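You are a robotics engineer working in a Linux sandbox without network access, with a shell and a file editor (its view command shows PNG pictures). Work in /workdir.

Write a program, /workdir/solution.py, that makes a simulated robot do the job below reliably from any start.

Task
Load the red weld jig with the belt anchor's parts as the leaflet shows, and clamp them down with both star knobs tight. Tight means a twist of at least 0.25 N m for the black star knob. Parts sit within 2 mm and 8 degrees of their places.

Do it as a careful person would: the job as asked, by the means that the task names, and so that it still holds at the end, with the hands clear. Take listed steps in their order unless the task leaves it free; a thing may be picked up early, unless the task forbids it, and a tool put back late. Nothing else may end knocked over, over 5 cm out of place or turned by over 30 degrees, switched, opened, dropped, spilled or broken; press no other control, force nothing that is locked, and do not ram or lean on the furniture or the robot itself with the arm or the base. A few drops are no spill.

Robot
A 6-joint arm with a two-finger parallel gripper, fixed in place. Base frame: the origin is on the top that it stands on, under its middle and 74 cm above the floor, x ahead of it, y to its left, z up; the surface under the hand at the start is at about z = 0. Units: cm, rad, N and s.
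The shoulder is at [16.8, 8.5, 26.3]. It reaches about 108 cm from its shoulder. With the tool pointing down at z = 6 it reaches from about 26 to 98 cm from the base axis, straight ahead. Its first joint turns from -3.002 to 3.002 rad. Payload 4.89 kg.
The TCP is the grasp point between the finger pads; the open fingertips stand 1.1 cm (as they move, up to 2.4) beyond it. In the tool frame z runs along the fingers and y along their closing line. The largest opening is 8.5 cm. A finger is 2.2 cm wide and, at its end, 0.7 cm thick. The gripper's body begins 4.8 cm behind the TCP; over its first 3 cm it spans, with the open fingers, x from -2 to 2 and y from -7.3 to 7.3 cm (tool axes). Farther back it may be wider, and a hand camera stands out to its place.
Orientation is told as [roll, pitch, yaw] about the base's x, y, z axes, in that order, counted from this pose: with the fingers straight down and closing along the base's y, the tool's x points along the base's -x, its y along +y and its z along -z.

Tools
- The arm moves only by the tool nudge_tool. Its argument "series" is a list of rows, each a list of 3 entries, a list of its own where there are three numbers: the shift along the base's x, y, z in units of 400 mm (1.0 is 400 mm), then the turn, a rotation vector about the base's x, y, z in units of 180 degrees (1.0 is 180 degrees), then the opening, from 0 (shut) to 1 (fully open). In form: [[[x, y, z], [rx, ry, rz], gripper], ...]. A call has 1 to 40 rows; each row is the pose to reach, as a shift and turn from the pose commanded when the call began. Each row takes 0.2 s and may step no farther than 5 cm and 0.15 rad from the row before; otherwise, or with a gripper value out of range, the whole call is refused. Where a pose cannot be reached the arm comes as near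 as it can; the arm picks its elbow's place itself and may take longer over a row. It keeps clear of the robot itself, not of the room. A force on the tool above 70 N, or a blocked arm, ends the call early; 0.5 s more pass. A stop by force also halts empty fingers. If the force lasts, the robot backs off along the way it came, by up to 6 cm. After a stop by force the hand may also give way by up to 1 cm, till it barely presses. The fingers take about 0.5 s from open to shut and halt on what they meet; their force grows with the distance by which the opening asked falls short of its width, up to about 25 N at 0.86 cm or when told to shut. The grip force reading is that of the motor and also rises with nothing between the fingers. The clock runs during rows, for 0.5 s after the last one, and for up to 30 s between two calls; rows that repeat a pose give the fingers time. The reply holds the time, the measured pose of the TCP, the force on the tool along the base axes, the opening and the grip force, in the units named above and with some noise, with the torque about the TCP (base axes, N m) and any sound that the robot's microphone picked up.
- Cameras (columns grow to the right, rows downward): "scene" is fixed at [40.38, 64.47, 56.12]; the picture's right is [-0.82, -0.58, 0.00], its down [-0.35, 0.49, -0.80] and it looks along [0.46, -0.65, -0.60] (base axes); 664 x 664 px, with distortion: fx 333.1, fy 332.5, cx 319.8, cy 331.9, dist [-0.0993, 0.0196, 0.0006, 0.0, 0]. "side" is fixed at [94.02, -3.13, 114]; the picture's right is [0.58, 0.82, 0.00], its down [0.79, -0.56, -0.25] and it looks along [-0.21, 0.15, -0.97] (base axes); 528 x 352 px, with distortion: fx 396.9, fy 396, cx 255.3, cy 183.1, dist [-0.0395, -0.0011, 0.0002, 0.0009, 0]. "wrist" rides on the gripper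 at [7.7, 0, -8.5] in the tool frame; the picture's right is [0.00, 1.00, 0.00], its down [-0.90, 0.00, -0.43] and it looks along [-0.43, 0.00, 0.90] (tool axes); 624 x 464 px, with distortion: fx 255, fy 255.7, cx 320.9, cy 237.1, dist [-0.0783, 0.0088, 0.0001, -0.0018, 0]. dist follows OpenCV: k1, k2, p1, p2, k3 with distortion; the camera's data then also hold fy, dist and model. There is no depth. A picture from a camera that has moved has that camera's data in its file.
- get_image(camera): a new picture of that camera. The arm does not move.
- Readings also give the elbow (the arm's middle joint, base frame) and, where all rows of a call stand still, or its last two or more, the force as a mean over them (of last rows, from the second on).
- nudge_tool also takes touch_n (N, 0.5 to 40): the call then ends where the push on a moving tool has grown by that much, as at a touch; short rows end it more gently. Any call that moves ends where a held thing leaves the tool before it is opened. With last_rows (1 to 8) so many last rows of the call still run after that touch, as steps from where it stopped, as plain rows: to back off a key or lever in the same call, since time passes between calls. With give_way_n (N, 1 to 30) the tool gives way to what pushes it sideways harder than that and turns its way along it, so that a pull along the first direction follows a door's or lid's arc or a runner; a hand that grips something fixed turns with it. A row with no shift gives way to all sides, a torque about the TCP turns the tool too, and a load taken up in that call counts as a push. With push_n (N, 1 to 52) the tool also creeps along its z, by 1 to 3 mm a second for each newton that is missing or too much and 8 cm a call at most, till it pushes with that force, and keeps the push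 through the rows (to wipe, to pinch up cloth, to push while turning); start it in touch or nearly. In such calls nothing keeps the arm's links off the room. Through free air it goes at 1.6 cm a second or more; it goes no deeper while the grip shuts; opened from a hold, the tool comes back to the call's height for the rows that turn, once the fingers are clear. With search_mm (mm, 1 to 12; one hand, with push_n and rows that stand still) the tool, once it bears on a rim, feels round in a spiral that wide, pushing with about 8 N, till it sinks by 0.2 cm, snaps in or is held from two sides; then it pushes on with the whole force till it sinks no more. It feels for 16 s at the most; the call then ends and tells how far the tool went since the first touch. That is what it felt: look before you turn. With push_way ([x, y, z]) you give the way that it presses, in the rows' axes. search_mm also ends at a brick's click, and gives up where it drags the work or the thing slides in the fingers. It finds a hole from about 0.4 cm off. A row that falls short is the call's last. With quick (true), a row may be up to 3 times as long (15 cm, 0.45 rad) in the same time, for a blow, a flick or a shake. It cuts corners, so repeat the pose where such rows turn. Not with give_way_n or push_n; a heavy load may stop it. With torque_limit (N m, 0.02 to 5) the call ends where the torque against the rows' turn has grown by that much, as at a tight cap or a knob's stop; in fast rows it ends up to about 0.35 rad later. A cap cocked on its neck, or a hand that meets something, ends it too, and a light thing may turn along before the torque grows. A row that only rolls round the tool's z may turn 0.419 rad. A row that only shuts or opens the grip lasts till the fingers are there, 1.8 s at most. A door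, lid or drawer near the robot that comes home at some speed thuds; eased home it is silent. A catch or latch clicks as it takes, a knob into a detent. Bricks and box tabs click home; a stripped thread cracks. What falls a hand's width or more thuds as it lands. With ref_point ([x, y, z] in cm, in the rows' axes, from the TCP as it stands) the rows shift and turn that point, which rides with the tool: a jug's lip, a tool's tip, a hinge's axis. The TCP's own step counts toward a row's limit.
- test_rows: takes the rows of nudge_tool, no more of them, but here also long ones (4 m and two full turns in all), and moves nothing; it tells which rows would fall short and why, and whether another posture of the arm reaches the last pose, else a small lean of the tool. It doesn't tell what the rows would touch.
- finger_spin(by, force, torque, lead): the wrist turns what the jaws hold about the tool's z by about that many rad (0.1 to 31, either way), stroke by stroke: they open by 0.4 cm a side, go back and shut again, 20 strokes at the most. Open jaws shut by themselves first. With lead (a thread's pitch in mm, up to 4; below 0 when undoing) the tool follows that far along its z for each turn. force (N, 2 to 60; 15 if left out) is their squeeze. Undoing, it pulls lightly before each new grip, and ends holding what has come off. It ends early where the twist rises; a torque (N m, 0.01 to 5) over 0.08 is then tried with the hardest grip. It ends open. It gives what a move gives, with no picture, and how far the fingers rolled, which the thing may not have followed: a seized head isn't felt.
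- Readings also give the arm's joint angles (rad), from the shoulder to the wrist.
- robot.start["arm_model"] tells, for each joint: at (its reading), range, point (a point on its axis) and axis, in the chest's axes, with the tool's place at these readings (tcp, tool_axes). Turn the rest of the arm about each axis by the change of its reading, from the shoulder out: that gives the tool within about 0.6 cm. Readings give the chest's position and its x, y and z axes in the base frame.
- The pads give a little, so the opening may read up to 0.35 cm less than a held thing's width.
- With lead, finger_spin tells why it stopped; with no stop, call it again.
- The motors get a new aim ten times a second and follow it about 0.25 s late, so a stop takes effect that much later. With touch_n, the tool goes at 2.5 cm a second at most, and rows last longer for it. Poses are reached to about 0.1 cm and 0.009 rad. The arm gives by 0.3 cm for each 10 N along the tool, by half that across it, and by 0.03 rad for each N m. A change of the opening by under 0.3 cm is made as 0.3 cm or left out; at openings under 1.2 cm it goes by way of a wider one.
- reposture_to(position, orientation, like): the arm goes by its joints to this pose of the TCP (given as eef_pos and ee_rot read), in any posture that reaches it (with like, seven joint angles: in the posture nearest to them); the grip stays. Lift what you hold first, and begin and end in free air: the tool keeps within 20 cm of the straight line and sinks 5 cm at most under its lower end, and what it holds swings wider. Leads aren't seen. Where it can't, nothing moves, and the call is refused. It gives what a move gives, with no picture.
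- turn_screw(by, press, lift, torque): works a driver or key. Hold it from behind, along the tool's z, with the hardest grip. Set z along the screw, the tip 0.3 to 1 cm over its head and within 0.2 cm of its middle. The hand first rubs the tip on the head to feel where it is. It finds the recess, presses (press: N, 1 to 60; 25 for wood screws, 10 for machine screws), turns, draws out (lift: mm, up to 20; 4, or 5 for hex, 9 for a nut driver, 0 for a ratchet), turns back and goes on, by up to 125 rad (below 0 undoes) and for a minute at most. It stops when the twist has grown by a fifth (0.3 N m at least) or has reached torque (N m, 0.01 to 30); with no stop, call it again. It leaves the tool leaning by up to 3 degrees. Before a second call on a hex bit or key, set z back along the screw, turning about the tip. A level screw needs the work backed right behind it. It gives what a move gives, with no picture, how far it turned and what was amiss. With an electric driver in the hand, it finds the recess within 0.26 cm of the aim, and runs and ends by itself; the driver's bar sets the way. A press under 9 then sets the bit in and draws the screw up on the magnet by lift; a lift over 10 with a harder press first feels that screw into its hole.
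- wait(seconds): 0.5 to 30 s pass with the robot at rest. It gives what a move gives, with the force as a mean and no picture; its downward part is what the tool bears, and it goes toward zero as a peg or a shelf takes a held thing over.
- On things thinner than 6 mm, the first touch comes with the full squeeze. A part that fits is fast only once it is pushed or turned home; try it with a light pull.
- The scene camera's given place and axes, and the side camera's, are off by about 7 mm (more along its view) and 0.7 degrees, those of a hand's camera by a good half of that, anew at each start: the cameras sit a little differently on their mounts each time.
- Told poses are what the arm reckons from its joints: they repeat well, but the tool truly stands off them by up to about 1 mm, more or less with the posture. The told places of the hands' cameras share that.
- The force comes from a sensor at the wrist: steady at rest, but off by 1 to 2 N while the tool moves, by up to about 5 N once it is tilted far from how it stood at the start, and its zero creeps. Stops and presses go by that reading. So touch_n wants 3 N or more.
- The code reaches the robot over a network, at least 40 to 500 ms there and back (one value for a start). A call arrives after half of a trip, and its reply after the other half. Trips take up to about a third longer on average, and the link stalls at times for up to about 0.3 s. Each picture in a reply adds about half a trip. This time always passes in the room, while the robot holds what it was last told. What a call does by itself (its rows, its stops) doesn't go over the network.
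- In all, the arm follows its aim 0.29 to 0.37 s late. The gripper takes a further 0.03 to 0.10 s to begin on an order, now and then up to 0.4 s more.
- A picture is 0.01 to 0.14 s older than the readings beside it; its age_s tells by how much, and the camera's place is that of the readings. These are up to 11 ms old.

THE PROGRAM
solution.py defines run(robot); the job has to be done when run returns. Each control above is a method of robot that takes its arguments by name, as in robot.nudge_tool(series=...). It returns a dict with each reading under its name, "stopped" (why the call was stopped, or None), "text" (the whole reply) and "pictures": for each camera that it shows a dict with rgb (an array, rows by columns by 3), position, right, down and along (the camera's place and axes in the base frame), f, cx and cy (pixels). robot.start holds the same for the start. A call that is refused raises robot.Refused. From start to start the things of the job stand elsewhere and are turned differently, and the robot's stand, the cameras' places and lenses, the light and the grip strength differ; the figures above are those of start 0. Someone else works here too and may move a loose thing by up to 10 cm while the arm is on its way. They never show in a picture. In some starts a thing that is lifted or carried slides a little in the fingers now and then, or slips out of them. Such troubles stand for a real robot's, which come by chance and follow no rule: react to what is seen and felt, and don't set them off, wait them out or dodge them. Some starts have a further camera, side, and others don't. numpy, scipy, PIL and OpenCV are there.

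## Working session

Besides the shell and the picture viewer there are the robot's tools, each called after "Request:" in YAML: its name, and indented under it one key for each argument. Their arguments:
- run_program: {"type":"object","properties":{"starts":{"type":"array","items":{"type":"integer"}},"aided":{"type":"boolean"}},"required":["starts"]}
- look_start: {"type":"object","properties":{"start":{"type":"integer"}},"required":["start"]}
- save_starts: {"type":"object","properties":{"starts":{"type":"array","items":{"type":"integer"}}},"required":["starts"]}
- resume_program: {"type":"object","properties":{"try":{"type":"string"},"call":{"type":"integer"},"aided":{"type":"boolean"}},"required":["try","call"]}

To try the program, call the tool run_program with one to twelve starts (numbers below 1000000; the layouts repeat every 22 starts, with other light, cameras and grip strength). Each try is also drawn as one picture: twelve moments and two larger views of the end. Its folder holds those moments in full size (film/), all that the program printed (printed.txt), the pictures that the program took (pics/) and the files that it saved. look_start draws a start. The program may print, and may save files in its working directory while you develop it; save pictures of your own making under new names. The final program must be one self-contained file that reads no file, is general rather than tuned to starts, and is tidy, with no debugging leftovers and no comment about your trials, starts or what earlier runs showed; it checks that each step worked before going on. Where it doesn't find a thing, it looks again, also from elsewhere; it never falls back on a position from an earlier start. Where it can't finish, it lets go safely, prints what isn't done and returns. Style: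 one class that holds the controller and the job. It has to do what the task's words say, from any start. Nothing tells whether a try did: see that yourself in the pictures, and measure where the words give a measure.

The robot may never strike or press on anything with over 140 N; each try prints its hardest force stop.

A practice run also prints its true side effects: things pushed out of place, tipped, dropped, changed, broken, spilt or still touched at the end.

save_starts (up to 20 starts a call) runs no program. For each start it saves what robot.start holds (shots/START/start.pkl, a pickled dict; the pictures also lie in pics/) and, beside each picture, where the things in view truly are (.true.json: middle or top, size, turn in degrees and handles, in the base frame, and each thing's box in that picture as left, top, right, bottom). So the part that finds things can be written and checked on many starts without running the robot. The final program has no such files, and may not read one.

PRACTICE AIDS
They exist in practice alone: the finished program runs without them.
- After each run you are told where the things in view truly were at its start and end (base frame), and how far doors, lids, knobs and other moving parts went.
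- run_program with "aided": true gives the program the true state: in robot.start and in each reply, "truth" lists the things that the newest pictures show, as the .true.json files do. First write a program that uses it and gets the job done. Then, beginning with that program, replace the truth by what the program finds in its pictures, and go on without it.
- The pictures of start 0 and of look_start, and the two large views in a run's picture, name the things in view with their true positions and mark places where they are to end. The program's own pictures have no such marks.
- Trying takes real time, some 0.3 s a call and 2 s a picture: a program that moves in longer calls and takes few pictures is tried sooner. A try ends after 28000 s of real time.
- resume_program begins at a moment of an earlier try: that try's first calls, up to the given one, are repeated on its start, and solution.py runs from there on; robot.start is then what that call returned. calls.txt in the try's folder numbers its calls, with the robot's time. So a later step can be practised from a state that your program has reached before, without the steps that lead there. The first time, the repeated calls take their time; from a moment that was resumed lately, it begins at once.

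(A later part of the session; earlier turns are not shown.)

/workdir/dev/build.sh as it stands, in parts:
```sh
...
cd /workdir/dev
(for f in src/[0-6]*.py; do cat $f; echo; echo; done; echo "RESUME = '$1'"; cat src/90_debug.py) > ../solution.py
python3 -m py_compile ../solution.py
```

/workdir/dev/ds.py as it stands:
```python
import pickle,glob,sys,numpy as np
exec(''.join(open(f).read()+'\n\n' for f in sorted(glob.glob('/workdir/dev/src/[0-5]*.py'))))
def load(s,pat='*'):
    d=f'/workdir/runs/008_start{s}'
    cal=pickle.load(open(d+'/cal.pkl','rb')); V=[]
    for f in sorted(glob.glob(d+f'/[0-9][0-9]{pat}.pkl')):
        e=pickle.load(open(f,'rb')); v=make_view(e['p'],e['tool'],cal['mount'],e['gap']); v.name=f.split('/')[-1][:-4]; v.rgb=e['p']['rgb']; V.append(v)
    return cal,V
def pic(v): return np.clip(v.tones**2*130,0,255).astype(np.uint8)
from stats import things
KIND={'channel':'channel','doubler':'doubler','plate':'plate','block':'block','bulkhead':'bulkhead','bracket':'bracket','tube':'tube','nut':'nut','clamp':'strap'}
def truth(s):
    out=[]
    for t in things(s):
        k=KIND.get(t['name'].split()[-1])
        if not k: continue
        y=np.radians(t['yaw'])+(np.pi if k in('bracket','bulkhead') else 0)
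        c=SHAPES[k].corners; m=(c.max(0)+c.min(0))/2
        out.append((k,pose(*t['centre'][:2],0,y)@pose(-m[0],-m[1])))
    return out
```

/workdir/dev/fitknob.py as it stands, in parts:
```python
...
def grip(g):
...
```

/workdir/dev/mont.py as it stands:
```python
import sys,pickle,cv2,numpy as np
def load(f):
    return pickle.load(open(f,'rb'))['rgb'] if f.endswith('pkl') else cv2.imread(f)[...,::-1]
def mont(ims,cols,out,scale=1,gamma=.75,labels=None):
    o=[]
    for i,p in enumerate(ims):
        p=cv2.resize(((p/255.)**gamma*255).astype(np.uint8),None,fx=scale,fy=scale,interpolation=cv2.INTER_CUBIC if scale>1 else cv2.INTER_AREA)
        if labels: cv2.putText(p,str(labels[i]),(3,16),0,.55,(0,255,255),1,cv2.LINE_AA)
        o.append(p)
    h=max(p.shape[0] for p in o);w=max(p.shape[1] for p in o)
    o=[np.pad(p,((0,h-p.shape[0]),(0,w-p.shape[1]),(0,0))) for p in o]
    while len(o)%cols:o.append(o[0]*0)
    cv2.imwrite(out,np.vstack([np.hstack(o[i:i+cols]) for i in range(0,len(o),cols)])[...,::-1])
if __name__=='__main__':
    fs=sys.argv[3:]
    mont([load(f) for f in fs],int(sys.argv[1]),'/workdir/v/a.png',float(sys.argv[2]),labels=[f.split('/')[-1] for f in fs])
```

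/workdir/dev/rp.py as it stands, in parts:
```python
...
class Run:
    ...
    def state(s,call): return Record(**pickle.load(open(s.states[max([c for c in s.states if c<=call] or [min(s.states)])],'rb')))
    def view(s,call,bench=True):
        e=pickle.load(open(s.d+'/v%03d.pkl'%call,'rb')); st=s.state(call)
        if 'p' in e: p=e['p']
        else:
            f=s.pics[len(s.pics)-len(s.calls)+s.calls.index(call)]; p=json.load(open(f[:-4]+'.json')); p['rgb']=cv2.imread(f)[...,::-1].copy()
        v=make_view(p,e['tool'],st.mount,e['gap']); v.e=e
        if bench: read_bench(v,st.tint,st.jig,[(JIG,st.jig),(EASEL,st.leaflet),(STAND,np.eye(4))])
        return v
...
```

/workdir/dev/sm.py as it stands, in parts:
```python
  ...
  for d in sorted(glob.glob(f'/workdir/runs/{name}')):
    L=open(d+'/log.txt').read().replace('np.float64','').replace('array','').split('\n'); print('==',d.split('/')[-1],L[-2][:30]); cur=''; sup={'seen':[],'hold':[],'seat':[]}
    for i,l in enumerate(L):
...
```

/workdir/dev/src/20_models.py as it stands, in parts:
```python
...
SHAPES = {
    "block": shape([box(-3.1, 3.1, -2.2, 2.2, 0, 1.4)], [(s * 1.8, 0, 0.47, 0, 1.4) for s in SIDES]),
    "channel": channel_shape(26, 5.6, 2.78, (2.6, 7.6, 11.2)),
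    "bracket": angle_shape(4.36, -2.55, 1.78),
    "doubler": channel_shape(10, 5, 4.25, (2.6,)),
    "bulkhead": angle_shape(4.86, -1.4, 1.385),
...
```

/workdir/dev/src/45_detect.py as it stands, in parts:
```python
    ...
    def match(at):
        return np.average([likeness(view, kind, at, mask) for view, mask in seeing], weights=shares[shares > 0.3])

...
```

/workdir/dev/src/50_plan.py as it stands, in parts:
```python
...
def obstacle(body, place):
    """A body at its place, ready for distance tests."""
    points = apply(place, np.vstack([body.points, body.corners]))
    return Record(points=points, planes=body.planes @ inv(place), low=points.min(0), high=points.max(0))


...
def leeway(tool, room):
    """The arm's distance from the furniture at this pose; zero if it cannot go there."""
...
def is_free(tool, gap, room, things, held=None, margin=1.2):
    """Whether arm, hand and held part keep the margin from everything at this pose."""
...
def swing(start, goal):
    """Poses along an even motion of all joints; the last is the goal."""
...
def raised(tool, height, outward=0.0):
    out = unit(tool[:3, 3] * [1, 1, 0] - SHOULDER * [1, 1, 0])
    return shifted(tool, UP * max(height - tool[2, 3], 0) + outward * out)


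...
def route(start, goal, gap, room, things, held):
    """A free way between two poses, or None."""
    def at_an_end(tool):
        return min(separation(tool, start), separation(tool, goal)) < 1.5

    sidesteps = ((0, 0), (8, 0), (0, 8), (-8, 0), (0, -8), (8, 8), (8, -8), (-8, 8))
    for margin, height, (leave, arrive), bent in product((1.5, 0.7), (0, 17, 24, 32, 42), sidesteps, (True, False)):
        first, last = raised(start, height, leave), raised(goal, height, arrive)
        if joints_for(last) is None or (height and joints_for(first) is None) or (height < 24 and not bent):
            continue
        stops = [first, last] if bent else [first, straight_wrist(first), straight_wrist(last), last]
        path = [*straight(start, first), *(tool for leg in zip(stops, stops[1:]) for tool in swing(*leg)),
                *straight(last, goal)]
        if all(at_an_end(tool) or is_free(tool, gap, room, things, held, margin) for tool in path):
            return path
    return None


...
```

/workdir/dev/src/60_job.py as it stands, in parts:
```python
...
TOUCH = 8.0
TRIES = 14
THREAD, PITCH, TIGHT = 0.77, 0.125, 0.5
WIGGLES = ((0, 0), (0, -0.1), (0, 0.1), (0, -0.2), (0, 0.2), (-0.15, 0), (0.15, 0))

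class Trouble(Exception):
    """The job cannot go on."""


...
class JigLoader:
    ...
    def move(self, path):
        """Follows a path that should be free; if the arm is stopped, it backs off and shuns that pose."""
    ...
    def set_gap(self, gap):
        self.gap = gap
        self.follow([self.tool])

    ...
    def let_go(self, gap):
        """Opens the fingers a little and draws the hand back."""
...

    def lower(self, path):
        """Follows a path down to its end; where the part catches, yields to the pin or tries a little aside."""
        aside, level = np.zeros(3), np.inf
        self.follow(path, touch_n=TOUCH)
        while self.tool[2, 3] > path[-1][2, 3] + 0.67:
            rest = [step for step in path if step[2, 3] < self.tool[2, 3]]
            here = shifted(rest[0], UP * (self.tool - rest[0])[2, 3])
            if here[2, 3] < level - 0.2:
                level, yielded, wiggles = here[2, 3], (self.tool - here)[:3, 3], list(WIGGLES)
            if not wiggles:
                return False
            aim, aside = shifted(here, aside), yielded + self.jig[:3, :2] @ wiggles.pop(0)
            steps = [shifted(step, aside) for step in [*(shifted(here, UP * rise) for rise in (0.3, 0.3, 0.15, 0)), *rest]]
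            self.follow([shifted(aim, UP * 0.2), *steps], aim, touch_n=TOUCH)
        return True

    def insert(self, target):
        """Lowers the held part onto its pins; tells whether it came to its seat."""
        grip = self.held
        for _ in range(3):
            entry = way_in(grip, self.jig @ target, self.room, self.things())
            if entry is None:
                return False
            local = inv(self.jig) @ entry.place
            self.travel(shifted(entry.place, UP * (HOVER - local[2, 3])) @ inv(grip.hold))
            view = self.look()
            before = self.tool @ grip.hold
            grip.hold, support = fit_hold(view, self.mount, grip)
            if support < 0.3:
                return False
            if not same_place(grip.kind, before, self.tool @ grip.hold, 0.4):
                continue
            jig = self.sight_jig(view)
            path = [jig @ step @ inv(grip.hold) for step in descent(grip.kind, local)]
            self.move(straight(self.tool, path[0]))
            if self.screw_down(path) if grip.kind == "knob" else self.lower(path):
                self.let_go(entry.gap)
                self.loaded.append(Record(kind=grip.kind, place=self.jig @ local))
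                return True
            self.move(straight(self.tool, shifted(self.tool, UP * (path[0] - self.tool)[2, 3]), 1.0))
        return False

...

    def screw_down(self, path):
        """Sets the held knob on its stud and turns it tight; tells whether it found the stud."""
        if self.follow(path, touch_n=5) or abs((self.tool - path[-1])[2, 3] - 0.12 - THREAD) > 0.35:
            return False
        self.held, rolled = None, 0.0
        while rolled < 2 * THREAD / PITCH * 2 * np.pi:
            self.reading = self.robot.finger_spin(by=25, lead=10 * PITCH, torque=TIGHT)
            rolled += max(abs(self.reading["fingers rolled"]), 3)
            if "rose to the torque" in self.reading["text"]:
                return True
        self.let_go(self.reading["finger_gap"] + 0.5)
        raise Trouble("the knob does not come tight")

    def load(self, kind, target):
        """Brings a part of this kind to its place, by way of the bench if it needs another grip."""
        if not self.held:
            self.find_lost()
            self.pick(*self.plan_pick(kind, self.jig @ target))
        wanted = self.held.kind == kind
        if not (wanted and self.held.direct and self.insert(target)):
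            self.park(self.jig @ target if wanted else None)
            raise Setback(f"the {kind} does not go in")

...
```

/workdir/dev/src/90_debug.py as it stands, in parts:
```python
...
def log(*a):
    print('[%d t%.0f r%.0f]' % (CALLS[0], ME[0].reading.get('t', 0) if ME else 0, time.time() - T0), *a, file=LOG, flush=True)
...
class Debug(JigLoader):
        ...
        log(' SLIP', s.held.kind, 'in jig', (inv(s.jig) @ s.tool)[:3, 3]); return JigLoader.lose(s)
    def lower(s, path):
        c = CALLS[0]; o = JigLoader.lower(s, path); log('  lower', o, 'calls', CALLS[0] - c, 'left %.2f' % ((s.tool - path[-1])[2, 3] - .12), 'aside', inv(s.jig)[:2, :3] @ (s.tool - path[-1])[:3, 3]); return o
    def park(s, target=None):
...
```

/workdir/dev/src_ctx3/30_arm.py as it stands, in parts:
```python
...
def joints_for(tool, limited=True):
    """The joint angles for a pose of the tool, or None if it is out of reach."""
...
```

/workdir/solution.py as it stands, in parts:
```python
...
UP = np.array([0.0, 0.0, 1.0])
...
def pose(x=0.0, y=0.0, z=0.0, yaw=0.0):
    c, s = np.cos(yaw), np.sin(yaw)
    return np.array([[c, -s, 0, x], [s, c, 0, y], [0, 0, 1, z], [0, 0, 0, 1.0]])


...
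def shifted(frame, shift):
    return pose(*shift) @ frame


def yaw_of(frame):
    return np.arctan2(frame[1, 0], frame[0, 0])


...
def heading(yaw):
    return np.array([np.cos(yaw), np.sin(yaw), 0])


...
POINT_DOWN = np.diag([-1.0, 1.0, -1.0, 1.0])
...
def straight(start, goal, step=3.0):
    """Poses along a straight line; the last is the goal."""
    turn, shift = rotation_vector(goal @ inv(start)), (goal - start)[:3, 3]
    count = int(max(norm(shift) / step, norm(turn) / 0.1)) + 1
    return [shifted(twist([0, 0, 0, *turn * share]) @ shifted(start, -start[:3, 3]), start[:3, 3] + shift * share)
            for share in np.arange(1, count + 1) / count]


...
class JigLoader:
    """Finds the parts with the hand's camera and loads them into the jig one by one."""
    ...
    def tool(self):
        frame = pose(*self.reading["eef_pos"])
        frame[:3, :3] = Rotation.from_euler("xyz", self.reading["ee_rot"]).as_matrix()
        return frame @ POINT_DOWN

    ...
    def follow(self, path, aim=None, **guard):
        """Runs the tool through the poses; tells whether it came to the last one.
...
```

```bash
cd /workdir; grep -h -B1 "finger_spin" runs/01[37]_start*/log.txt | grep TOUCH | cut -c1-170 | sed 's/.*eef_pos/eef/'; (for f in dev/src/[0-6]*.py; do cat $f; echo; echo; done; cat <<'E'
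np.set_printoptions(precision=2, suppress=True, linewidth=200)
def run(robot):
    robot.start['pictures'] = robot.get_image(camera='wrist')['pictures']
    j = JigLoader(robot); j.held = Record(kind='knob'); T0 = j.tool; F = open('log.txt', 'w')
    print(T0[:3, 3], j.reading['joint angles'], file=F)
    def at(x, y, z, roll=0): return pose(x, y, z) @ pose(yaw=-roll) @ shifted(T0, -T0[:3, 3])
    for dx, dy in [(d, 0) for d in (0.4, 0.3, 0.25, 0.2, 0.15, 0.1, 0, -0.1, -0.15, -0.2, -0.25, -0.3)] + [(0, d) for d in (0.3, 0.2, 0.15, -0.15, -0.2, -0.3)]:
        x, y = 50.62 + dx, -31.0 + dy
        j.follow([*straight(j.tool, at(x, y, 12.3)), at(x, y, 12.3)])
        j.follow(straight(j.tool, at(x, y, 10.8), 0.12), touch_n=5); A = j.tool; r = j.reading
        s = '%5.2f %5.2f touch %s F %s T %s' % (dx, dy, A[:3, 3], r['ft_force'], r['ft_torque'])
        z = A[2, 3]
        j.follow([at(x, y, z - 0.05 - 0.02 * a, a) for a in np.arange(0.14, 1.6, 0.14)]); r = j.reading
        s += ' | rolled z %.2f F %s j6 %.2f' % (j.tool[2, 3], r['ft_force'], r['joint angles'][-1])
        ok = j.follow(straight(j.tool, shifted(j.tool, UP * 0.6), 0.1), touch_n=5); r = j.reading
        s += ' | pull %s z %.2f F %s' % ('free' if ok else 'HELD', j.tool[2, 3], r['ft_force'])
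        if not ok:
            j.follow([at(x, y, z - 0.02 * a + 0.05, a) for a in np.arange(1.4, -0.9, -0.14)])
            ok = j.follow(straight(j.tool, shifted(j.tool, UP * 0.8), 0.1), touch_n=5); s += ' | undone %s' % ok
        print(s, file=F, flush=True)
        if not ok: break
E
) > solution.py
```

```text
eef: [69.54, -8.98, 11.16] ft_force: [1.0, -0.1, 1.3] ft_torque: [0.13, 0.11, 0.03] finger_gap: 3.71 finger_force: 29.8 stopped in row
eef: [50.73, -9.01, 11.4] ft_force: [-0.8, 2.4, 0.8] ft_torque: [-0.07, 0.05, 0.0] finger_gap: 3.71 finger_force: 30.8 stopped in row 
eef: [69.45, -8.99, 11.26] ft_force: [-0.6, -0.3, 0.9] ft_torque: [0.08, -0.1, 0.0] finger_gap: 3.71 finger_force: 23.6 stopped in row 
eef: [50.71, -9.0, 11.28] ft_force: [0.1, -0.2, 0.6] ft_torque: [0.03, 0.01, -0.01] finger_gap: 3.71 finger_force: 23.6 stopped in row
eef: [50.78, -31.16, 11.52] ft_force: [0.2, 0.6, 1.2] ft_torque: [-0.12, 0.03, 0.02] finger_gap: 3.76 finger_force: 38.2 stopped in ro
eef: [57.51, 6.8, 11.25] ft_force: [0.8, -0.3, 1.1] ft_torque: [0.1, 0.07, 0.0] finger_gap: 3.71 finger_force: 34.7 stopped in row 13:
eef: [71.04, 20.0, 11.2] ft_force: [1.0, 0.8, 1.1] ft_torque: [0.0, 0.13, 0.0] finger_gap: 3.71 finger_force: 34.8 stopped in row 13:
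eef: [70.96, -27.12, 11.16] ft_force: [0.1, -0.2, 0.0] ft_torque: [-0.05, -0.05, -0.03] finger_gap: 3.72 finger_force: 25.0 stopped in
eef: [57.65, -13.83, 11.16] ft_force: [1.1, 0.8, 0.6] ft_torque: [-0.11, -0.02, -0.02] finger_gap: 3.72 finger_force: 26.0 stopped in
```

Request:
resume_program:
  try: "017_start15"
  call: 353

```text
start 15: the program ran to its end; ended at 985 s after 79 calls; force stops 0; side effects: jig knob1 is still touched; picture: runs/018_start15/film.png
truly, at the start (base frame, cm): long channel middle [60.6, -42.4, 1.4], turned 0.0 degrees; deep doubler middle [35.0, 0.3, 2.1], turned -108.0 degrees; shallow closing plate middle [96.0, -11.6, 0.8], turned -136.0 degrees; copper backing block middle [30.1, -31.2, 0.7], turned 166.0 degrees; black bulkhead middle [39.5, -42.2, 2.0], turned -63.0 degrees; gold angle bracket middle [32.1, -18.6, 2.0], turned -72.0 degrees; crush tube middle [41.8, -28.2, 2.0], turned 70.0 degrees; square weld nut middle [23.3, -34.6, 0.5], turned -19.0 degrees; square weld nut middle [43.0, -16.4, 0.5], turned 133.0 degrees; yellow strap clamp middle [59.4, -48.4, 0.7], turned -89.0 degrees; copper backing block middle [91.5, -32.9, 0.7], turned -136.0 degrees; black bulkhead middle [92.0, -24.5, 2.0], turned -4.0 degrees; gold angle bracket middle [103.5, -28.0, 2.0], turned 23.0 degrees; crush tube middle [100.4, -20.7, 2.0], turned 42.0 degrees; square weld nut middle [67.2, -15.4, 0.5], turned -149.0 degrees; square weld nut middle [95.2, -42.1, 0.5], turned 92.0 degrees
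truly, at the end (base frame, cm): long channel middle [60.0, -25.5, 4.4], turned 0.0 degrees; deep doubler middle [60.0, -25.5, 5.4], turned 0.0 degrees; shallow closing plate middle [60.0, -25.5, 8.3], turned 0.0 degrees; copper backing block middle [50.6, -25.5, 2.3], turned 0.0 degrees; black bulkhead middle [52.4, -25.5, 5.3], turned -90.0 degrees; gold angle bracket middle [53.0, -20.5, 5.0], turned 180.0 degrees; crush tube middle [57.5, -25.5, 5.5], turned 3.0 degrees; square weld nut middle [48.8, -25.5, 3.7], turned -90.0 degrees; square weld nut middle [71.2, -25.5, 3.7], turned 90.0 degrees; yellow strap clamp middle [50.7, -30.9, 6.5], turned 0.0 degrees; copper backing block middle [69.4, -25.5, 2.3], turned 0.0 degrees; black bulkhead middle [67.6, -25.5, 5.3], turned 90.0 degrees; gold angle bracket middle [67.0, -20.5, 5.0], turned 180.0 degrees; crush tube middle [62.7, -25.5, 5.5], turned -32.0 degrees; square weld nut middle [67.0, -20.1, 3.7], turned -180.0 degrees; square weld nut middle [53.0, -20.1, 3.7], turned 0.0 degrees
```

```bash
cd /workdir; cat runs/018*/log.txt
```

```text
[ 50.82 -31.17  14.22] [-0.857, 0.368, 0.0, 1.974, 2.325, 1.569, 0.185]
 0.40  0.00 touch [ 51.   -31.02  11.53] F [0.2, 0.2, 1.3] T [-0.05, 0.03, 0.01] | rolled z 11.53 F [0.4, 0.2, 3.5] j6 1.72 | pull free z 12.06 F [0.4, 0.3, 0.0]
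 0.30  0.00 touch [ 50.94 -30.99  11.54] F [0.6, 0.1, 0.6] T [-0.02, 0.09, 0.01] | rolled z 11.54 F [0.4, 0.4, 3.1] j6 1.73 | pull free z 12.08 F [0.3, 0.2, -0.1]
 0.25  0.00 touch [ 50.92 -30.97  11.56] F [0.4, 0.3, 1.1] T [-0.08, 0.07, 0.01] | rolled z 11.52 F [-0.1, 0.0, 3.5] j6 1.72 | pull free z 12.09 F [0.4, 0.5, -0.3]
 0.20  0.00 touch [ 50.85 -30.98  11.54] F [0.5, 0.1, 1.4] T [-0.09, 0.07, 0.01] | rolled z 11.51 F [0.1, 0.0, 3.2] j6 1.72 | pull free z 12.05 F [0.4, 0.3, -0.4]
 0.15  0.00 touch [ 50.81 -30.99  11.53] F [-0.2, 0.1, 0.7] T [-0.03, -0.01, 0.01] | rolled z 11.56 F [-0.1, 0.3, 3.1] j6 1.72 | pull free z 12.04 F [0.2, 0.2, -0.3]
 0.10  0.00 touch [ 50.73 -30.97  11.55] F [0.2, 0.2, 0.8] T [-0.05, 0.05, 0.01] | rolled z 11.52 F [0.0, 0.4, 3.2] j6 1.72 | pull free z 12.07 F [0.3, 0.3, -0.2]
 0.00  0.00 touch [ 50.6  -30.95  11.54] F [0.2, 0.0, 0.8] T [0.0, 0.04, 0.0] | rolled z 11.53 F [0.0, 0.6, 3.5] j6 1.72 | pull free z 12.08 F [0.2, 0.3, -0.2]
-0.10  0.00 touch [ 50.48 -31.04  11.54] F [0.1, 0.4, 1.4] T [-0.06, 0.03, 0.02] | rolled z 11.55 F [0.1, -0.4, 3.3] j6 1.72 | pull free z 12.06 F [0.2, 0.4, -0.3]
-0.15  0.00 touch [ 50.5  -31.01  11.53] F [0.1, 0.4, 1.0] T [-0.05, 0.03, 0.02] | rolled z 11.52 F [0.3, -0.1, 3.4] j6 1.72 | pull free z 12.10 F [0.2, 0.1, -0.2]
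-0.20  0.00 touch [ 50.44 -30.95  11.54] F [0.4, 0.3, 1.3] T [-0.06, 0.05, 0.01] | rolled z 11.53 F [0.4, 0.4, 3.4] j6 1.72 | pull free z 12.06 F [0.2, 0.3, -0.1]
-0.25  0.00 touch [ 50.35 -31.01  11.53] F [0.2, 0.3, 1.3] T [-0.03, 0.04, 0.03] | rolled z 11.50 F [0.5, 0.4, 3.6] j6 1.71 | pull free z 12.07 F [-0.1, 0.3, -0.2]
-0.30  0.00 touch [ 50.32 -30.99  11.54] F [0.2, 0.7, 1.0] T [-0.11, 0.06, 0.0] | rolled z 11.52 F [0.6, 0.4, 3.4] j6 1.71 | pull free z 12.07 F [0.1, 0.5, -0.2]
 0.00  0.30 touch [ 50.64 -30.7   11.55] F [0.1, 0.3, 0.9] T [-0.08, 0.03, 0.02] | rolled z 11.53 F [1.0, 0.4, 3.6] j6 1.72 | pull free z 12.05 F [0.7, 0.2, 0.0]
 0.00  0.20 touch [ 50.69 -30.83  11.53] F [0.2, 0.6, 1.5] T [-0.12, 0.03, 0.01] | rolled z 11.53 F [-0.3, -1.0, 3.6] j6 1.72 | pull free z 12.06 F [0.2, 0.4, -0.1]
 0.00  0.15 touch [ 50.66 -30.84  11.51] F [0.2, 0.1, 1.6] T [-0.03, 0.05, 0.0] | rolled z 11.52 F [0.5, 0.6, 3.4] j6 1.72 | pull free z 12.07 F [0.3, 0.2, -0.3]
 0.00 -0.15 touch [ 50.71 -31.24  11.21] F [1.5, 0.6, 0.8] T [-0.11, 0.1, 0.01] | rolled z 11.18 F [-6.6, -1.4, 1.4] j6 1.71 | pull HELD z 11.18 F [-1.1, -2.2, 0.4] | undone True
 0.00 -0.20 touch [ 50.69 -31.23  11.22] F [0.8, 0.3, 1.2] T [-0.05, 0.06, 0.03] | rolled z 11.17 F [-3.3, -0.6, 2.0] j6 1.72 | pull HELD z 11.17 F [-1.8, 1.0, 1.3] | undone True
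 0.00 -0.30 touch [ 50.7  -31.24  11.22] F [0.6, 0.6, 0.8] T [-0.04, 0.11, 0.01] | rolled z 11.16 F [-7.4, 6.6, 4.1] j6 1.71 | pull HELD z 11.16 F [-2.3, 2.0, 1.1] | undone True
```

```bash
cd /workdir/runs; f() { sed -n "/^.$2 /,/^.$3 /p" $1/log.txt | sed 's/np.float64//g; s/array//g; s/ft_torque[^]]*]//; s/ r[0-9]*\]/]/' | cut -c1-170; echo; }; f 017_start15 240 252; f 017_start14 65 69; f 017_start17 212 216;  f 017_start14 270 280; f 017_start17 160 188 | grep -v guarded | cut -c1-110| head -30; f 017_start16 117 130 | cut -c1-120
```

```text
[240 t524]   jig [ 0.03 -0.04  0.01] [ 0.  0. -0.]
[240 t524]   seat nut [ 0.03  0.05 -0.03] yaw -0.2 sup 0.90
[240 t524] LOAD 13 nut
[240 t524]  pick nut [ 67.38 -15.49] lean 0 w 1.9 skew -0.6 gap 4.4 cost 4.0 lee 6.3 park
[242 t532]   seen nut ('0.63', ([-0.06,  0.01]), (-1.0))
[244 t534]   guarded end F [0.1, 0.3, 0.5] gap 4.48
[248 t543]  SETBACK Setback('the fingers did not close on the nut')
[252 t549]   find ['nut'] -> [('nut', [67.1, -15.4], 0.7)]

[65 t144]   jig [ 0.    0.   -0.02] [ 0.  0. -0.]
[65 t144]   seat channel [-0.03  0.01  0.05] yaw 0.2 sup 0.79
[65 t144] LOAD 3 bracket
[65 t144]  pick bracket [ 37.06 -33.37] lean 0 w 0.2 skew 0.0 gap 2.0 cost 0.5 lee 6.5 direct
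[67 t149]   seen bracket ('0.75', ([-0.01, -0.  ]), (1.2))
[67 t149]  SETBACK Setback('things round the bracket have moved')
[67 t149]  pick bracket [ 37.06 -33.37] lean 0 w 0.2 skew 0.0 gap 2.0 cost 0.6 lee 6.5 direct
[69 t156]   seen bracket ('0.73', ([-0.02, -0.  ]), (-1.1))


[270 t611]   seen strap ('0.91', ([ 0.02, -0.01]), (0.5))
[272 t613]   guarded end F [-1.1, -0.4, 6.1] gap 4.06
[276 t623]  SETBACK Setback('the fingers did not close on the strap')
[280 t630]   find ['strap', 'knob'] -> [('strap', [93.6, -9.8], 0.85), ('knob', [87.2, -1.2], 0.72)]

[160 t357]  picked gap 0.23 F [-0.9, -0.5, -0.8]
[162 t364]   hold bulkhead sup 0.71 d [0.02 0.08 0.  ] [-0.  0.  0.] gap 0.23
[162 t364]   jig [-0.    0.01  0.01] [0. 0. 0.]
[164 t365]   ! nudge_tool eef_pos: [64.84, -28.78, 10.14] ft_force: [-0.6, -0.3, 0.9]  finger_gap: 0.23 finger
[165 t370]   ! nudge_tool eef_pos: [64.84, -28.84, 10.03] ft_force: [-0.9, -1.3, -0.3]  finger_gap: 0.23 finge
[166 t372]   ! nudge_tool eef_pos: [64.93, -28.83, 9.89] ft_force: [-0.2, -0.8, -0.5]  finger_gap: 0.23 finger
[167 t375]   ! nudge_tool eef_pos: [64.94, -28.92, 9.81] ft_force: [-0.1, -0.7, -0.7]  finger_gap: 0.23 finger
[168 t378]   ! nudge_tool eef_pos: [65.07, -28.83, 9.76] ft_force: [-1.0, -1.2, -0.4]  finger_gap: 0.23 finger
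[169 t380]   ! nudge_tool eef_pos: [64.86, -29.01, 9.72] ft_force: [-0.8, -0.7, -0.4]  finger_gap: 0.23 finger
[170 t383]   ! nudge_tool eef_pos: [65.11, -28.75, 9.61] ft_force: [-0.3, -0.5, -0.1]  finger_gap: 0.23 finger
[171 t386]   ! nudge_tool eef_pos: [65.13, -28.89, 9.53] ft_force: [-0.7, -1.4, 0.0]  finger_gap: 0.23 finger_
[172 t388]   ! nudge_tool eef_pos: [65.22, -28.77, 9.54] ft_force: [-0.1, -1.2, 0.0]  finger_gap: 0.23 finger_
[173 t391]   ! nudge_tool eef_pos: [65.06, -28.94, 9.43] ft_force: [-1.1, -0.4, -0.4]  finger_gap: 0.23 finger
[174 t393]   ! nudge_tool eef_pos: [65.29, -28.69, 9.45] ft_force: [-1.4, -0.4, -0.1]  finger_gap: 0.23 finger
[175 t396]   ! nudge_tool eef_pos: [64.98, -29.01, 9.28] ft_force: [-0.4, -0.4, -0.9]  finger_gap: 0.23 finger
[176 t398]   ! nudge_tool eef_pos: [64.97, -29.1, 9.05] ft_force: [-0.6, -0.3, 0.3]  finger_gap: 0.23 finger_f
[177 t401]   ! nudge_tool eef_pos: [64.95, -29.22, 8.93] ft_force: [-0.4, -0.5, -0.2]  finger_gap: 0.23 finger
[178 t404]   ! nudge_tool eef_pos: [65.05, -29.18, 8.71] ft_force: [-0.2, -1.1, 0.5]  finger_gap: 0.23 finger_
[179 t407]   ! nudge_tool eef_pos: [65.1, -29.3, 8.67] ft_force: [-0.7, -1.0, 0.8]  finger_gap: 0.23 finger_fo
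[180 t409]   ! nudge_tool eef_pos: [65.14, -29.2, 8.75] ft_force: [-1.0, -1.9, 1.1]  finger_gap: 0.23 finger_f
[181 t411]   ! nudge_tool eef_pos: [65.06, -29.31, 8.67] ft_force: [-0.2, -0.4, 0.9]  finger_gap: 0.23 finger_
[182 t414]   ! nudge_tool eef_pos: [65.2, -29.16, 8.77] ft_force: [-0.6, -1.3, 1.1]  finger_gap: 0.23 finger_f
[183 t416]   ! nudge_tool eef_pos: [64.99, -29.28, 8.67] ft_force: [1.9, 1.5, 1.5]  finger_gap: 0.23 finger_fo
[184 t418]   ! nudge_tool eef_pos: [65.16, -29.36, 8.69] ft_force: [-1.6, -0.9, -0.5]  finger_gap: 0.23 finger
[185 t421]   ! nudge_tool eef_pos: [65.01, -29.2, 8.68] ft_force: [-0.7, -1.0, 0.3]  finger_gap: 0.23 finger_f
[185 t423]   lower False calls 22 left 1.00 aside [-0.48  0.19]
[188 t427]   hold bulkhead sup 0.66 d [ 0.74  0.04 -0.41] [-0.2 24.1  0.3] gap 0.23
```

```bash
cd /workdir/dev; cat > t8.py <<'E'
from rp import *
import re
np.set_printoptions(precision=2,suppress=True,linewidth=200)
rows={}
for d in sorted(glob.glob('../runs/01[037]_start*')):
    try: r=Run(d.split('/')[-1]); st=r.state(30)
    except Exception as e: continue
    last=None
    for l in open(d+'/log.txt'):
        m=re.match(r'\[(\d+) .*hold (\w+) sup (\S+) d \[(.*?)\] \[(.*?)\]',l)
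        if m: last=(int(m[1]),m[2],np.array(m[4].split(),float),float(m[5].split()[1]))
        m=re.match(r'\[(\d+) .*lower (\w+) calls (\d+) left (\S+) aside \[(.*?)\]',l)
        if m and last:
            T=pickle.load(open(d+'/v%03d.pkl'%last[0],'rb'))['tool']; a=st.jig[:3,:2]@np.array(m[5].split(),float); a=T[:3,:3].T@a
            rows.setdefault(last[1],[]).append((d[-2:],m[2][0],int(m[3]),float(m[4]),a[0],a[1],last[2][0],last[2][2],last[3],np.degrees(np.arcsin(T[2,0]))))
for k,v in rows.items():
    A=np.array([x[2:] for x in v if x[1]=='T']); print(k,len(v),'calls>1:',(A[:,0]>1).sum(),'left %.2f+-%.2f'%(A[:,1].mean(),A[:,1].std()),'aside tool x %.3f+-%.2f y %.3f+-%.2f'%(A[:,2].mean(),A[:,2].std(),A[:,3].mean(),A[:,3].std()))
for x in rows['bulkhead']+rows['strap']: print(x[:3],np.array(x[3:]))
E
python3 t8.py
```

```text
block 14 calls>1: 1 left 0.02+-0.04 aside tool x -0.033+-0.05 y -0.015+-0.03
channel 7 calls>1: 0 left 0.09+-0.03 aside tool x -0.033+-0.02 y -0.020+-0.03
bracket 14 calls>1: 0 left 0.05+-0.07 aside tool x -0.012+-0.05 y -0.016+-0.04
doubler 7 calls>1: 0 left 0.09+-0.02 aside tool x -0.044+-0.02 y -0.008+-0.03
bulkhead 13 calls>1: 4 left 0.01+-0.04 aside tool x -0.015+-0.08 y -0.004+-0.05
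tube 12 calls>1: 0 left 0.10+-0.06 aside tool x -0.000+-0.06 y -0.019+-0.04
nut 24 calls>1: 1 left 0.03+-0.08 aside tool x -0.013+-0.06 y 0.001+-0.06
plate 5 calls>1: 0 left 0.04+-0.01 aside tool x -0.047+-0.03 y 0.000+-0.02
strap 11 calls>1: 3 left 0.08+-0.05 aside tool x 0.039+-0.04 y -0.029+-0.06
('12', 'T', 4) [-0.    0.07  0.04 -0.02 -0.   -0.   -0.05]
('12', 'T', 4) [-0.05 -0.02  0.01  0.16  0.04 -0.1  -0.03]
('13', 'T', 1) [  0.06   0.01  -0.03  -0.03  -0.    -0.   -17.4 ]
('13', 'T', 3) [  0.03  -0.11  -0.01   0.01  -0.     0.   -44.93]
('14', 'T', 1) [ 0.   -0.02  0.06 -0.    0.   -0.   -0.1 ]
('14', 'T', 1) [ 0.04  0.05 -0.09 -0.01  0.   -0.   -0.29]
('15', 'T', 1) [-0.   -0.01 -0.07  0.    0.    0.    0.13]
('15', 'T', 5) [-0.05 -0.18 -0.04  0.   -0.    0.    1.08]
('16', 'T', 1) [ 0.06  0.11 -0.05  0.13  0.05 -0.3   0.2 ]
('16', 'T', 1) [-0.03 -0.02  0.09  0.05  0.    0.   -0.14]
('17', 'F', 22) [ 1.   -0.19  0.48  0.02  0.    0.   -0.29]
('17', 'T', 1) [ 0.   -0.07  0.05  0.02  0.    0.   -0.  ]
('17', 'T', 1) [ 0.04  0.02 -0.01 -0.11  0.   -0.1  -0.17]
('13', 'T', 1) [ 0.15  0.01  0.03 -0.04  0.05  1.5   0.05]
('13', 'T', 1) [ 0.04  0.03 -0.04  0.02 -0.   -0.    0.06]
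('14', 'T', 1) [ 0.17  0.04  0.01  0.08 -0.16 -0.3   0.19]
('14', 'T', 1) [ 0.    0.03  0.06  0.   -0.   -0.   -0.24]
('15', 'F', 8) [ 2.53 -0.13  0.21 -0.15 -0.02  0.3   0.05]
('15', 'T', 2) [ 0.07  0.03 -0.15 -0.   -0.    0.   -0.39]
('15', 'T', 7) [ 0.11  0.04 -0.1  -0.14 -0.07  0.2   0.09]
('16', 'T', 1) [ 0.11  0.01  0.02  0.05  0.01  0.   -0.09]
('16', 'T', 3) [ 0.05  0.16 -0.08  0.1  -0.13 -0.6  -0.24]
('17', 'T', 1) [ 0.01  0.05 -0.01 -0.03 -0.01 -0.   -0.07]
('17', 'T', 1) [ 0.05 -0.01 -0.03 -0.01 -0.   -0.    8.97]
```

```bash
cd /workdir/dev; grep -E "^.21[2-6] " ../runs/017_start17/log.txt | sed 's/np.float64//g; s/array//g' | cut -c1-150; cat > t7.py <<'E'
from rp import *
np.set_printoptions(precision=2,suppress=True,linewidth=200)
r=Run('017_start17'); st=r.state(214); T=r.view(214,False).tool; goal=st.room.shunned[-1]; st.room.shunned.clear()
things=[obstacle(SHAPES[p.kind],p.place) for p in st.loose+st.loaded]
print(joints_for(T),joints_for(goal),T[:3,3],goal[:3,3],leeway(T,st.room),leeway(goal,st.room), is_free(T,3,st.room,things),is_free(goal,3,st.room,things))
for h in (0,17,24,32):
  for o in (0,-8):
    a,b=raised(T,h,o),raised(goal,h,o); print(h,o,joints_for(a) is not None,joints_for(b) is not None,''.join('.' if is_free(t,3,st.room,things,None,0.7) else 'x' for t in [*straight(T,a),*swing(a,b),*straight(b,goal)]))
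E
python3 t7.py
```

```text
[214 t493 r645]   seen bulkhead ('0.80', ([-0.04,  0.01]), (-0.5))
[214 t493 r645]  SETBACK Setback('things round the bulkhead have moved')
[214 t493 r645]  pick bulkhead [ 93.09 -34.04] lean 9 w 0.2 skew 0.2 gap 2.5 cost 2.9 lee 21.6 park
[214 t493 r645]  SETBACK Setback('there is no free way')
[214 t493 r645]  pick bulkhead [ 93.09 -34.04] lean 9 w 0.2 skew 0.2 gap 2.5 cost 2.9 lee 21.6 park
[216 t496 r649]   seen bulkhead ('0.77', ([ 0.  , -0.05]), (0.7))
[-0.39  1.4   0.17  1.63  2.11 -1.69] [-0.47  1.29  0.31  1.66  1.71  1.2 ] [ 91.73 -34.22  13.64] [ 92.02 -32.14  13.46] 22.016247637695056 22.22085017215856 True True
0 0 True True ...xxx...................
0 -8 True True .....xxx.....................
17 0 False True xxxxxxxxxxxxxxxxx..........
17 -8 True True .....xxx.....................
24 0 False False xxxxxxxxxxxxxxxxxxxxxxxxxxxxx..
24 -8 True True .......xxx.......................
32 0 False False xxxxxxxxxxxxxxxxxxxxxxxxxxxxxxxxxxx..
32 -8 True True .........xxx.........................
```

```bash
cd /workdir/dev; grep -h finger_spin ../runs/017_start14/log.txt | sed 's/.*eef_pos/eef/; s/ft_force.*finger_gap/gap/' | cut -c1-200; python3 - <<'E'
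def sub(f,a,b,n=1):
    p='src/'+f; s=open(p).read(); assert s.count(a)>=1,(f,a); open(p,'w').write(s.replace(a,b) if n==0 else s.replace(a,b,n))
def cut(f,a,b,new):
    p='src/'+f; s=open(p).read(); i=s.index(a); j=s.index(b,i) if b else len(s); open(p,'w').write(s[:i]+new+s[j:])
J='60_job.py'
sub('50_plan.py','sidesteps = ((0, 0), (8, 0), (0, 8), (-8, 0), (0, -8), (8, 8), (8, -8), (-8, 8))','sidesteps = sorted([*product((0, 8, -8), repeat=2), (-16, -16)], key=norm)')
cut(J,'THREAD, PITCH','class Trouble','''PITCH, TIGHT = 0.125, 0.5
# Sideways offsets in the jig's axes with which a part feels for its way in: across the channel first, then all round.
WIGGLES = [radius * heading(np.radians(angle))[:2] for radius, angles in (
    (0, [0]), (0.14, [270, 90]), (0.27, [270, 90]), (0.14, [150, 330, 210, 30]),
    (0.25, [180, 0, 120, 300, 240, 60, 150, 330, 210, 30])) for angle in angles]


''')
cut(J,'    def lower(self','    def insert','''    def lower(self, path, wiggles):
        """Follows a path down to its end; where the part catches, yields to the pin or tries a little aside."""
        aside, level, touch = np.zeros(3), np.inf, TOUCH if self.held.width > 1 else 0.75 * TOUCH
        self.follow(path, touch_n=touch)
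        while self.tool[2, 3] > path[-1][2, 3] + 0.67:
            rest = [step for step in path if step[2, 3] < self.tool[2, 3]]
            here = shifted(rest[0], UP * (self.tool - rest[0])[2, 3])
            if here[2, 3] < level - 0.7:
                level, yielded, untried = here[2, 3], (self.tool - here)[:3, 3], list(wiggles)
            if not untried:
                return False
            aim, aside = shifted(here, aside), yielded + self.jig[:3, :2] @ untried.pop(0)
            steps = [shifted(step, aside) for step in [*(shifted(here, UP * rise) for rise in (0.3, 0.3, 0.15, 0)), *rest]]
            self.follow([shifted(aim, UP * 0.2), *steps], aim, touch_n=touch)
        return True

    def catch_thread(self, path, wiggles):
        """Sets the held knob on its stud and turns it in a little; tells whether it then holds against a light pull."""
        last_steps = [step for step in path if step[2, 3] < path[-1][2, 3] + 1.9]
        for wiggle in wiggles:
            steps = [shifted(step, self.jig[:3, :2] @ wiggle) for step in last_steps]
            self.move(straight(self.tool, steps[0], 1.0))
            if self.follow(steps, touch_n=5):
                return False
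            knob = self.tool @ self.held.hold
            self.follow([knob @ pose(0, 0, -0.05 - PITCH * turn / (2 * np.pi), -turn) @ inv(self.held.hold)
                         for turn in np.arange(1, 12) * 0.14])
            if not self.follow(straight(self.tool, shifted(self.tool, UP * 0.6), 0.1), touch_n=5):
                return True
        return False

    def tighten(self, gap):
        """Centres the fingers on the knob that has caught its thread, and spins it tight."""
        knob, self.held = self.tool @ self.held.hold, None
        self.set_gap(gap)
        self.follow(straight(self.tool, pose(*knob[:2, 3], self.tool[2, 3], yaw_of(self.tool @ POINT_DOWN)) @ POINT_DOWN))
        for _ in range(5):
            self.reading = self.robot.finger_spin(by=25, lead=10 * PITCH, torque=TIGHT)
            if "rose to the torque" in self.reading["text"]:
                return
        self.let_go(gap)
        raise Trouble("the knob does not come tight")

''')
sub(J,'''        for _ in range(3):
            entry = way_in''','''        for wiggles in (WIGGLES[:9], WIGGLES, WIGGLES):
            entry = way_in''')
sub(J,'''            if self.screw_down(path) if grip.kind == "knob" else self.lower(path):
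''','''            if (self.catch_thread if grip.kind == "knob" else self.lower)(path, wiggles):
                if grip.kind == "knob":
                    self.tighten(entry.gap)
''')
cut(J,'    def screw_down','    def load(self','')
D='90_debug.py'
sub(D,"def lower(s, path):","def catch_thread(s, path, w):\n        c = CALLS[0]; o = JigLoader.catch_thread(s, path, w); log('  lower', o, 'calls', (CALLS[0] - c) // 4, 'left %.2f' % ((s.tool - path[-1])[2, 3] - .12), 'aside', inv(s.jig)[:2, :3] @ (s.tool - path[-1])[:3, 3]); return o\n    def lower(s, path, w):")
sub(D,"JigLoader.lower(s, path)","JigLoader.lower(s, path, w)")
E
./build.sh runs/017_start15/st17_c343.pkl; sed -i "s#RESUME = 'runs#RESUME = '/workdir/runs#" ../solution.py; ls ../runs/017_start15/st1[67]*; sed -n '/def insert/,/def is_seated/p' src/60_job.py | tail -14
```

```text
eef: [69.44, -8.95, 10.89] gap: 5.5 finger_force: 0.0 fingers rolled: 18.675 strokes: 7
eef: [69.43, -8.97, 10.7] gap: 5.5 finger_force: 0.0 fingers rolled: 15.708 strokes: 6
eef: [69.41, -8.97, 10.6] gap: 5.5 finger_force: 0.0 fingers rolled: 4.014 strokes: 4 stopped: the twist at the wrist rose to the torque asked for
eef: [50.51, -9.07, 10.94] gap: 5.5 finger_force: 0.0 fingers rolled: 18.85 strokes: 7
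eef: [50.6, -8.97, 10.66] gap: 5.5 finger_force: 0.1 fingers rolled: 15.708 strokes: 6
eef: [50.61, -8.99, 10.56] gap: 5.5 finger_force: 0.1 fingers rolled: 3.578 strokes: 4 stopped: the twist at the wrist rose to the torque asked for
../runs/017_start15/st16_c323.pkl
../runs/017_start15/st17_c343.pkl
                continue
            jig = self.sight_jig(view)
            path = [jig @ step @ inv(grip.hold) for step in descent(grip.kind, local)]
            self.move(straight(self.tool, path[0]))
            if (self.catch_thread if grip.kind == "knob" else self.lower)(path, wiggles):
                if grip.kind == "knob":
                    self.tighten(entry.gap)
                self.let_go(entry.gap)
                self.loaded.append(Record(kind=grip.kind, place=self.jig @ local))
                return True
            self.move(straight(self.tool, shifted(self.tool, UP * (path[0] - self.tool)[2, 3]), 1.0))
        return False

    def is_seated(self, part, view):
```

Request:
resume_program:
  try: "017_start15"
  call: 343

```text
start 15: the program ran to its end; ended at 1192 s after 65 calls; force stops 0; side effects: none; picture: runs/019_start15/film.png
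truly, at the start (base frame, cm): long channel middle [60.6, -42.4, 1.4], turned 0.0 degrees; deep doubler middle [35.0, 0.3, 2.1], turned -108.0 degrees; shallow closing plate middle [96.0, -11.6, 0.8], turned -136.0 degrees; copper backing block middle [30.1, -31.2, 0.7], turned 166.0 degrees; black bulkhead middle [39.5, -42.2, 2.0], turned -63.0 degrees; gold angle bracket middle [32.1, -18.6, 2.0], turned -72.0 degrees; crush tube middle [41.8, -28.2, 2.0], turned 70.0 degrees; square weld nut middle [23.3, -34.6, 0.5], turned -19.0 degrees; square weld nut middle [43.0, -16.4, 0.5], turned 133.0 degrees; yellow strap clamp middle [59.4, -48.4, 0.7], turned -89.0 degrees; copper backing block middle [91.5, -32.9, 0.7], turned -136.0 degrees; black bulkhead middle [92.0, -24.5, 2.0], turned -4.0 degrees; gold angle bracket middle [103.5, -28.0, 2.0], turned 23.0 degrees; crush tube middle [100.4, -20.7, 2.0], turned 42.0 degrees; square weld nut middle [67.2, -15.4, 0.5], turned -149.0 degrees; square weld nut middle [95.2, -42.1, 0.5], turned 92.0 degrees
truly, at the end (base frame, cm): long channel middle [60.0, -25.5, 4.5], turned 0.0 degrees; deep doubler middle [60.0, -25.6, 5.5], turned 0.0 degrees; shallow closing plate middle [60.0, -25.6, 8.3], turned 0.0 degrees; copper backing block middle [50.6, -25.5, 2.3], turned 0.0 degrees; black bulkhead middle [52.4, -25.5, 5.3], turned -90.0 degrees; gold angle bracket middle [53.0, -20.5, 5.0], turned 180.0 degrees; crush tube middle [57.4, -25.5, 5.6], turned 3.0 degrees; square weld nut middle [48.8, -25.5, 3.8], turned -90.0 degrees; square weld nut middle [71.2, -25.5, 3.8], turned 90.0 degrees; yellow strap clamp middle [50.7, -30.9, 6.5], turned 0.0 degrees; copper backing block middle [69.4, -25.5,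 2.3], turned 0.0 degrees; black bulkhead middle [67.6, -25.5, 5.3], turned 90.0 degrees; gold angle bracket middle [67.0, -20.5, 5.0], turned 180.0 degrees; crush tube middle [62.6, -25.5, 5.6], turned -32.0 degrees; square weld nut middle [67.0, -20.1, 3.7], turned -180.0 degrees; square weld nut middle [53.0, -20.1, 3.7], turned 0.0 degrees
```

```bash
cd /workdir; sed 's/np.float64//g; s/array//g; s/ft_torque[^]]*]//; s/ r[0-9]*\]/]/; s/finger_force: [0-9.]*//' runs/019*/log.txt | grep -v "TOUCH\|guarded" | cut -c1-230
```

```text
[343 t748] LOAD 17 knob
[343 t748]  pick knob [ 79.59 -35.04] lean 0 w 3.7 skew 0.0 gap 5.5 cost 0.2 lee 6.9 direct
[345 t751]   seen knob ('0.76', ([-0.01,  0.04]), (0.0))
[350 t761]  picked gap 3.76 F [0.3, 0.6, -0.2]
[352 t764]   hold knob sup 0.63 d [-0.01 -0.02 -0.  ] [-0. -0.  0.] gap 3.76
[352 t764]   jig [-0. -0. -0.] [0. 0. 0.]
[357 t774]   lower True calls 1 left 0.71 aside [-0.25 -0.04]
[360 t776]   ! finger_spin eef_pos: [50.64, -31.04, 10.91] ft_force: [0.1, 0.2, 0.6] mean force: [0.08, 0.19, 0.56]  finger_gap: 5.53  fingers rolled: 16.581 strokes: 6
[361 t842]   ! finger_spin eef_pos: [50.53, -30.97, 10.7] ft_force: [0.2, 0.3, 0.3] mean force: [0.16, 0.38, 0.35]  finger_gap: 5.53  fingers rolled: 15.708 strokes: 6
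[362 t906]   ! finger_spin eef_pos: [50.62, -31.04, 10.64] ft_force: [0.4, 0.2, 0.5] mean force: [0.43, 0.2, 0.57]  finger_gap: 5.53  fingers rolled: 4.485 strokes: 4 stopped: the twist at the wrist rose to the torque asked for
[365 t946]   jig [ 0.01 -0.03  0.  ] [0. 0. 0.]
[365 t946]   seat knob [ 0.02  0.01 -0.  ] yaw 1.4 sup 0.80
[365 t946] LOAD 18 knob
[365 t946]  pick knob [ 17.42 -30.68] lean 9 w 3.7 skew 0.0 gap 5.5 cost 2.6 lee 5.3 park
[367 t953]   seen knob ('0.69', ([-0.04,  0.03]), (-0.2))
[372 t964]  picked gap 3.73 F [0.1, 0.0, 0.1]
[372 t964]  park
[375 t970]   let go at [-40.02 -12.    -0.04] [-0.2  0.1  1.6] F [0.1, 0.1, 0.8] gap 6.5
[377 t974]  SETBACK Setback('the knob does not go in')
[381 t979]   find ['knob'] -> [('knob', [20.1, -37.5], 0.7)]
[381 t979]  pick knob [ 20.11 -37.51] lean 0 w 3.7 skew 0.0 gap 5.5 cost 0.0 lee 6.4 direct
[383 t985]   seen knob ('0.75', ([ 0.07, -0.01]), (-0.2))
[388 t995]  picked gap 3.76 F [0.2, 0.7, -0.1]
[390 t1000]   hold knob sup 0.62 d [-0.   -0.01 -0.  ] [-0. -0.  0.] gap 3.76
[390 t1000]   jig [ 0.02 -0.01 -0.02] [ 0.  0. -0.]
[399 t1020]   lower True calls 2 left 0.73 aside [-0.3  -0.04]
[402 t1022]   ! finger_spin eef_pos: [69.37, -31.02, 10.9] ft_force: [0.3, 0.2, 0.4] mean force: [0.21, 0.14, 0.33]  finger_gap: 5.47  fingers rolled: 16.406 strokes: 6
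[403 t1085]   ! finger_spin eef_pos: [69.4, -31.04, 10.7] ft_force: [0.3, 0.3, 0.7] mean force: [0.27, 0.17, 0.71]  finger_gap: 5.53  fingers rolled: 15.708 strokes: 6
[404 t1150]   ! finger_spin eef_pos: [69.44, -31.05, 10.7] ft_force: [0.3, 0.4, 0.6] mean force: [0.34, 0.41, 0.54]  finger_gap: 5.53  fingers rolled: 4.398 strokes: 4 stopped: the twist at the wrist rose to the torque asked for
[407 t1190]   jig [ 0. -0. -0.] [ 0.   0.  -0.1]
[407 t1190]   seat knob [0.02 0.01 0.02] yaw 2.6 sup 0.83
[408 t1192] END
```

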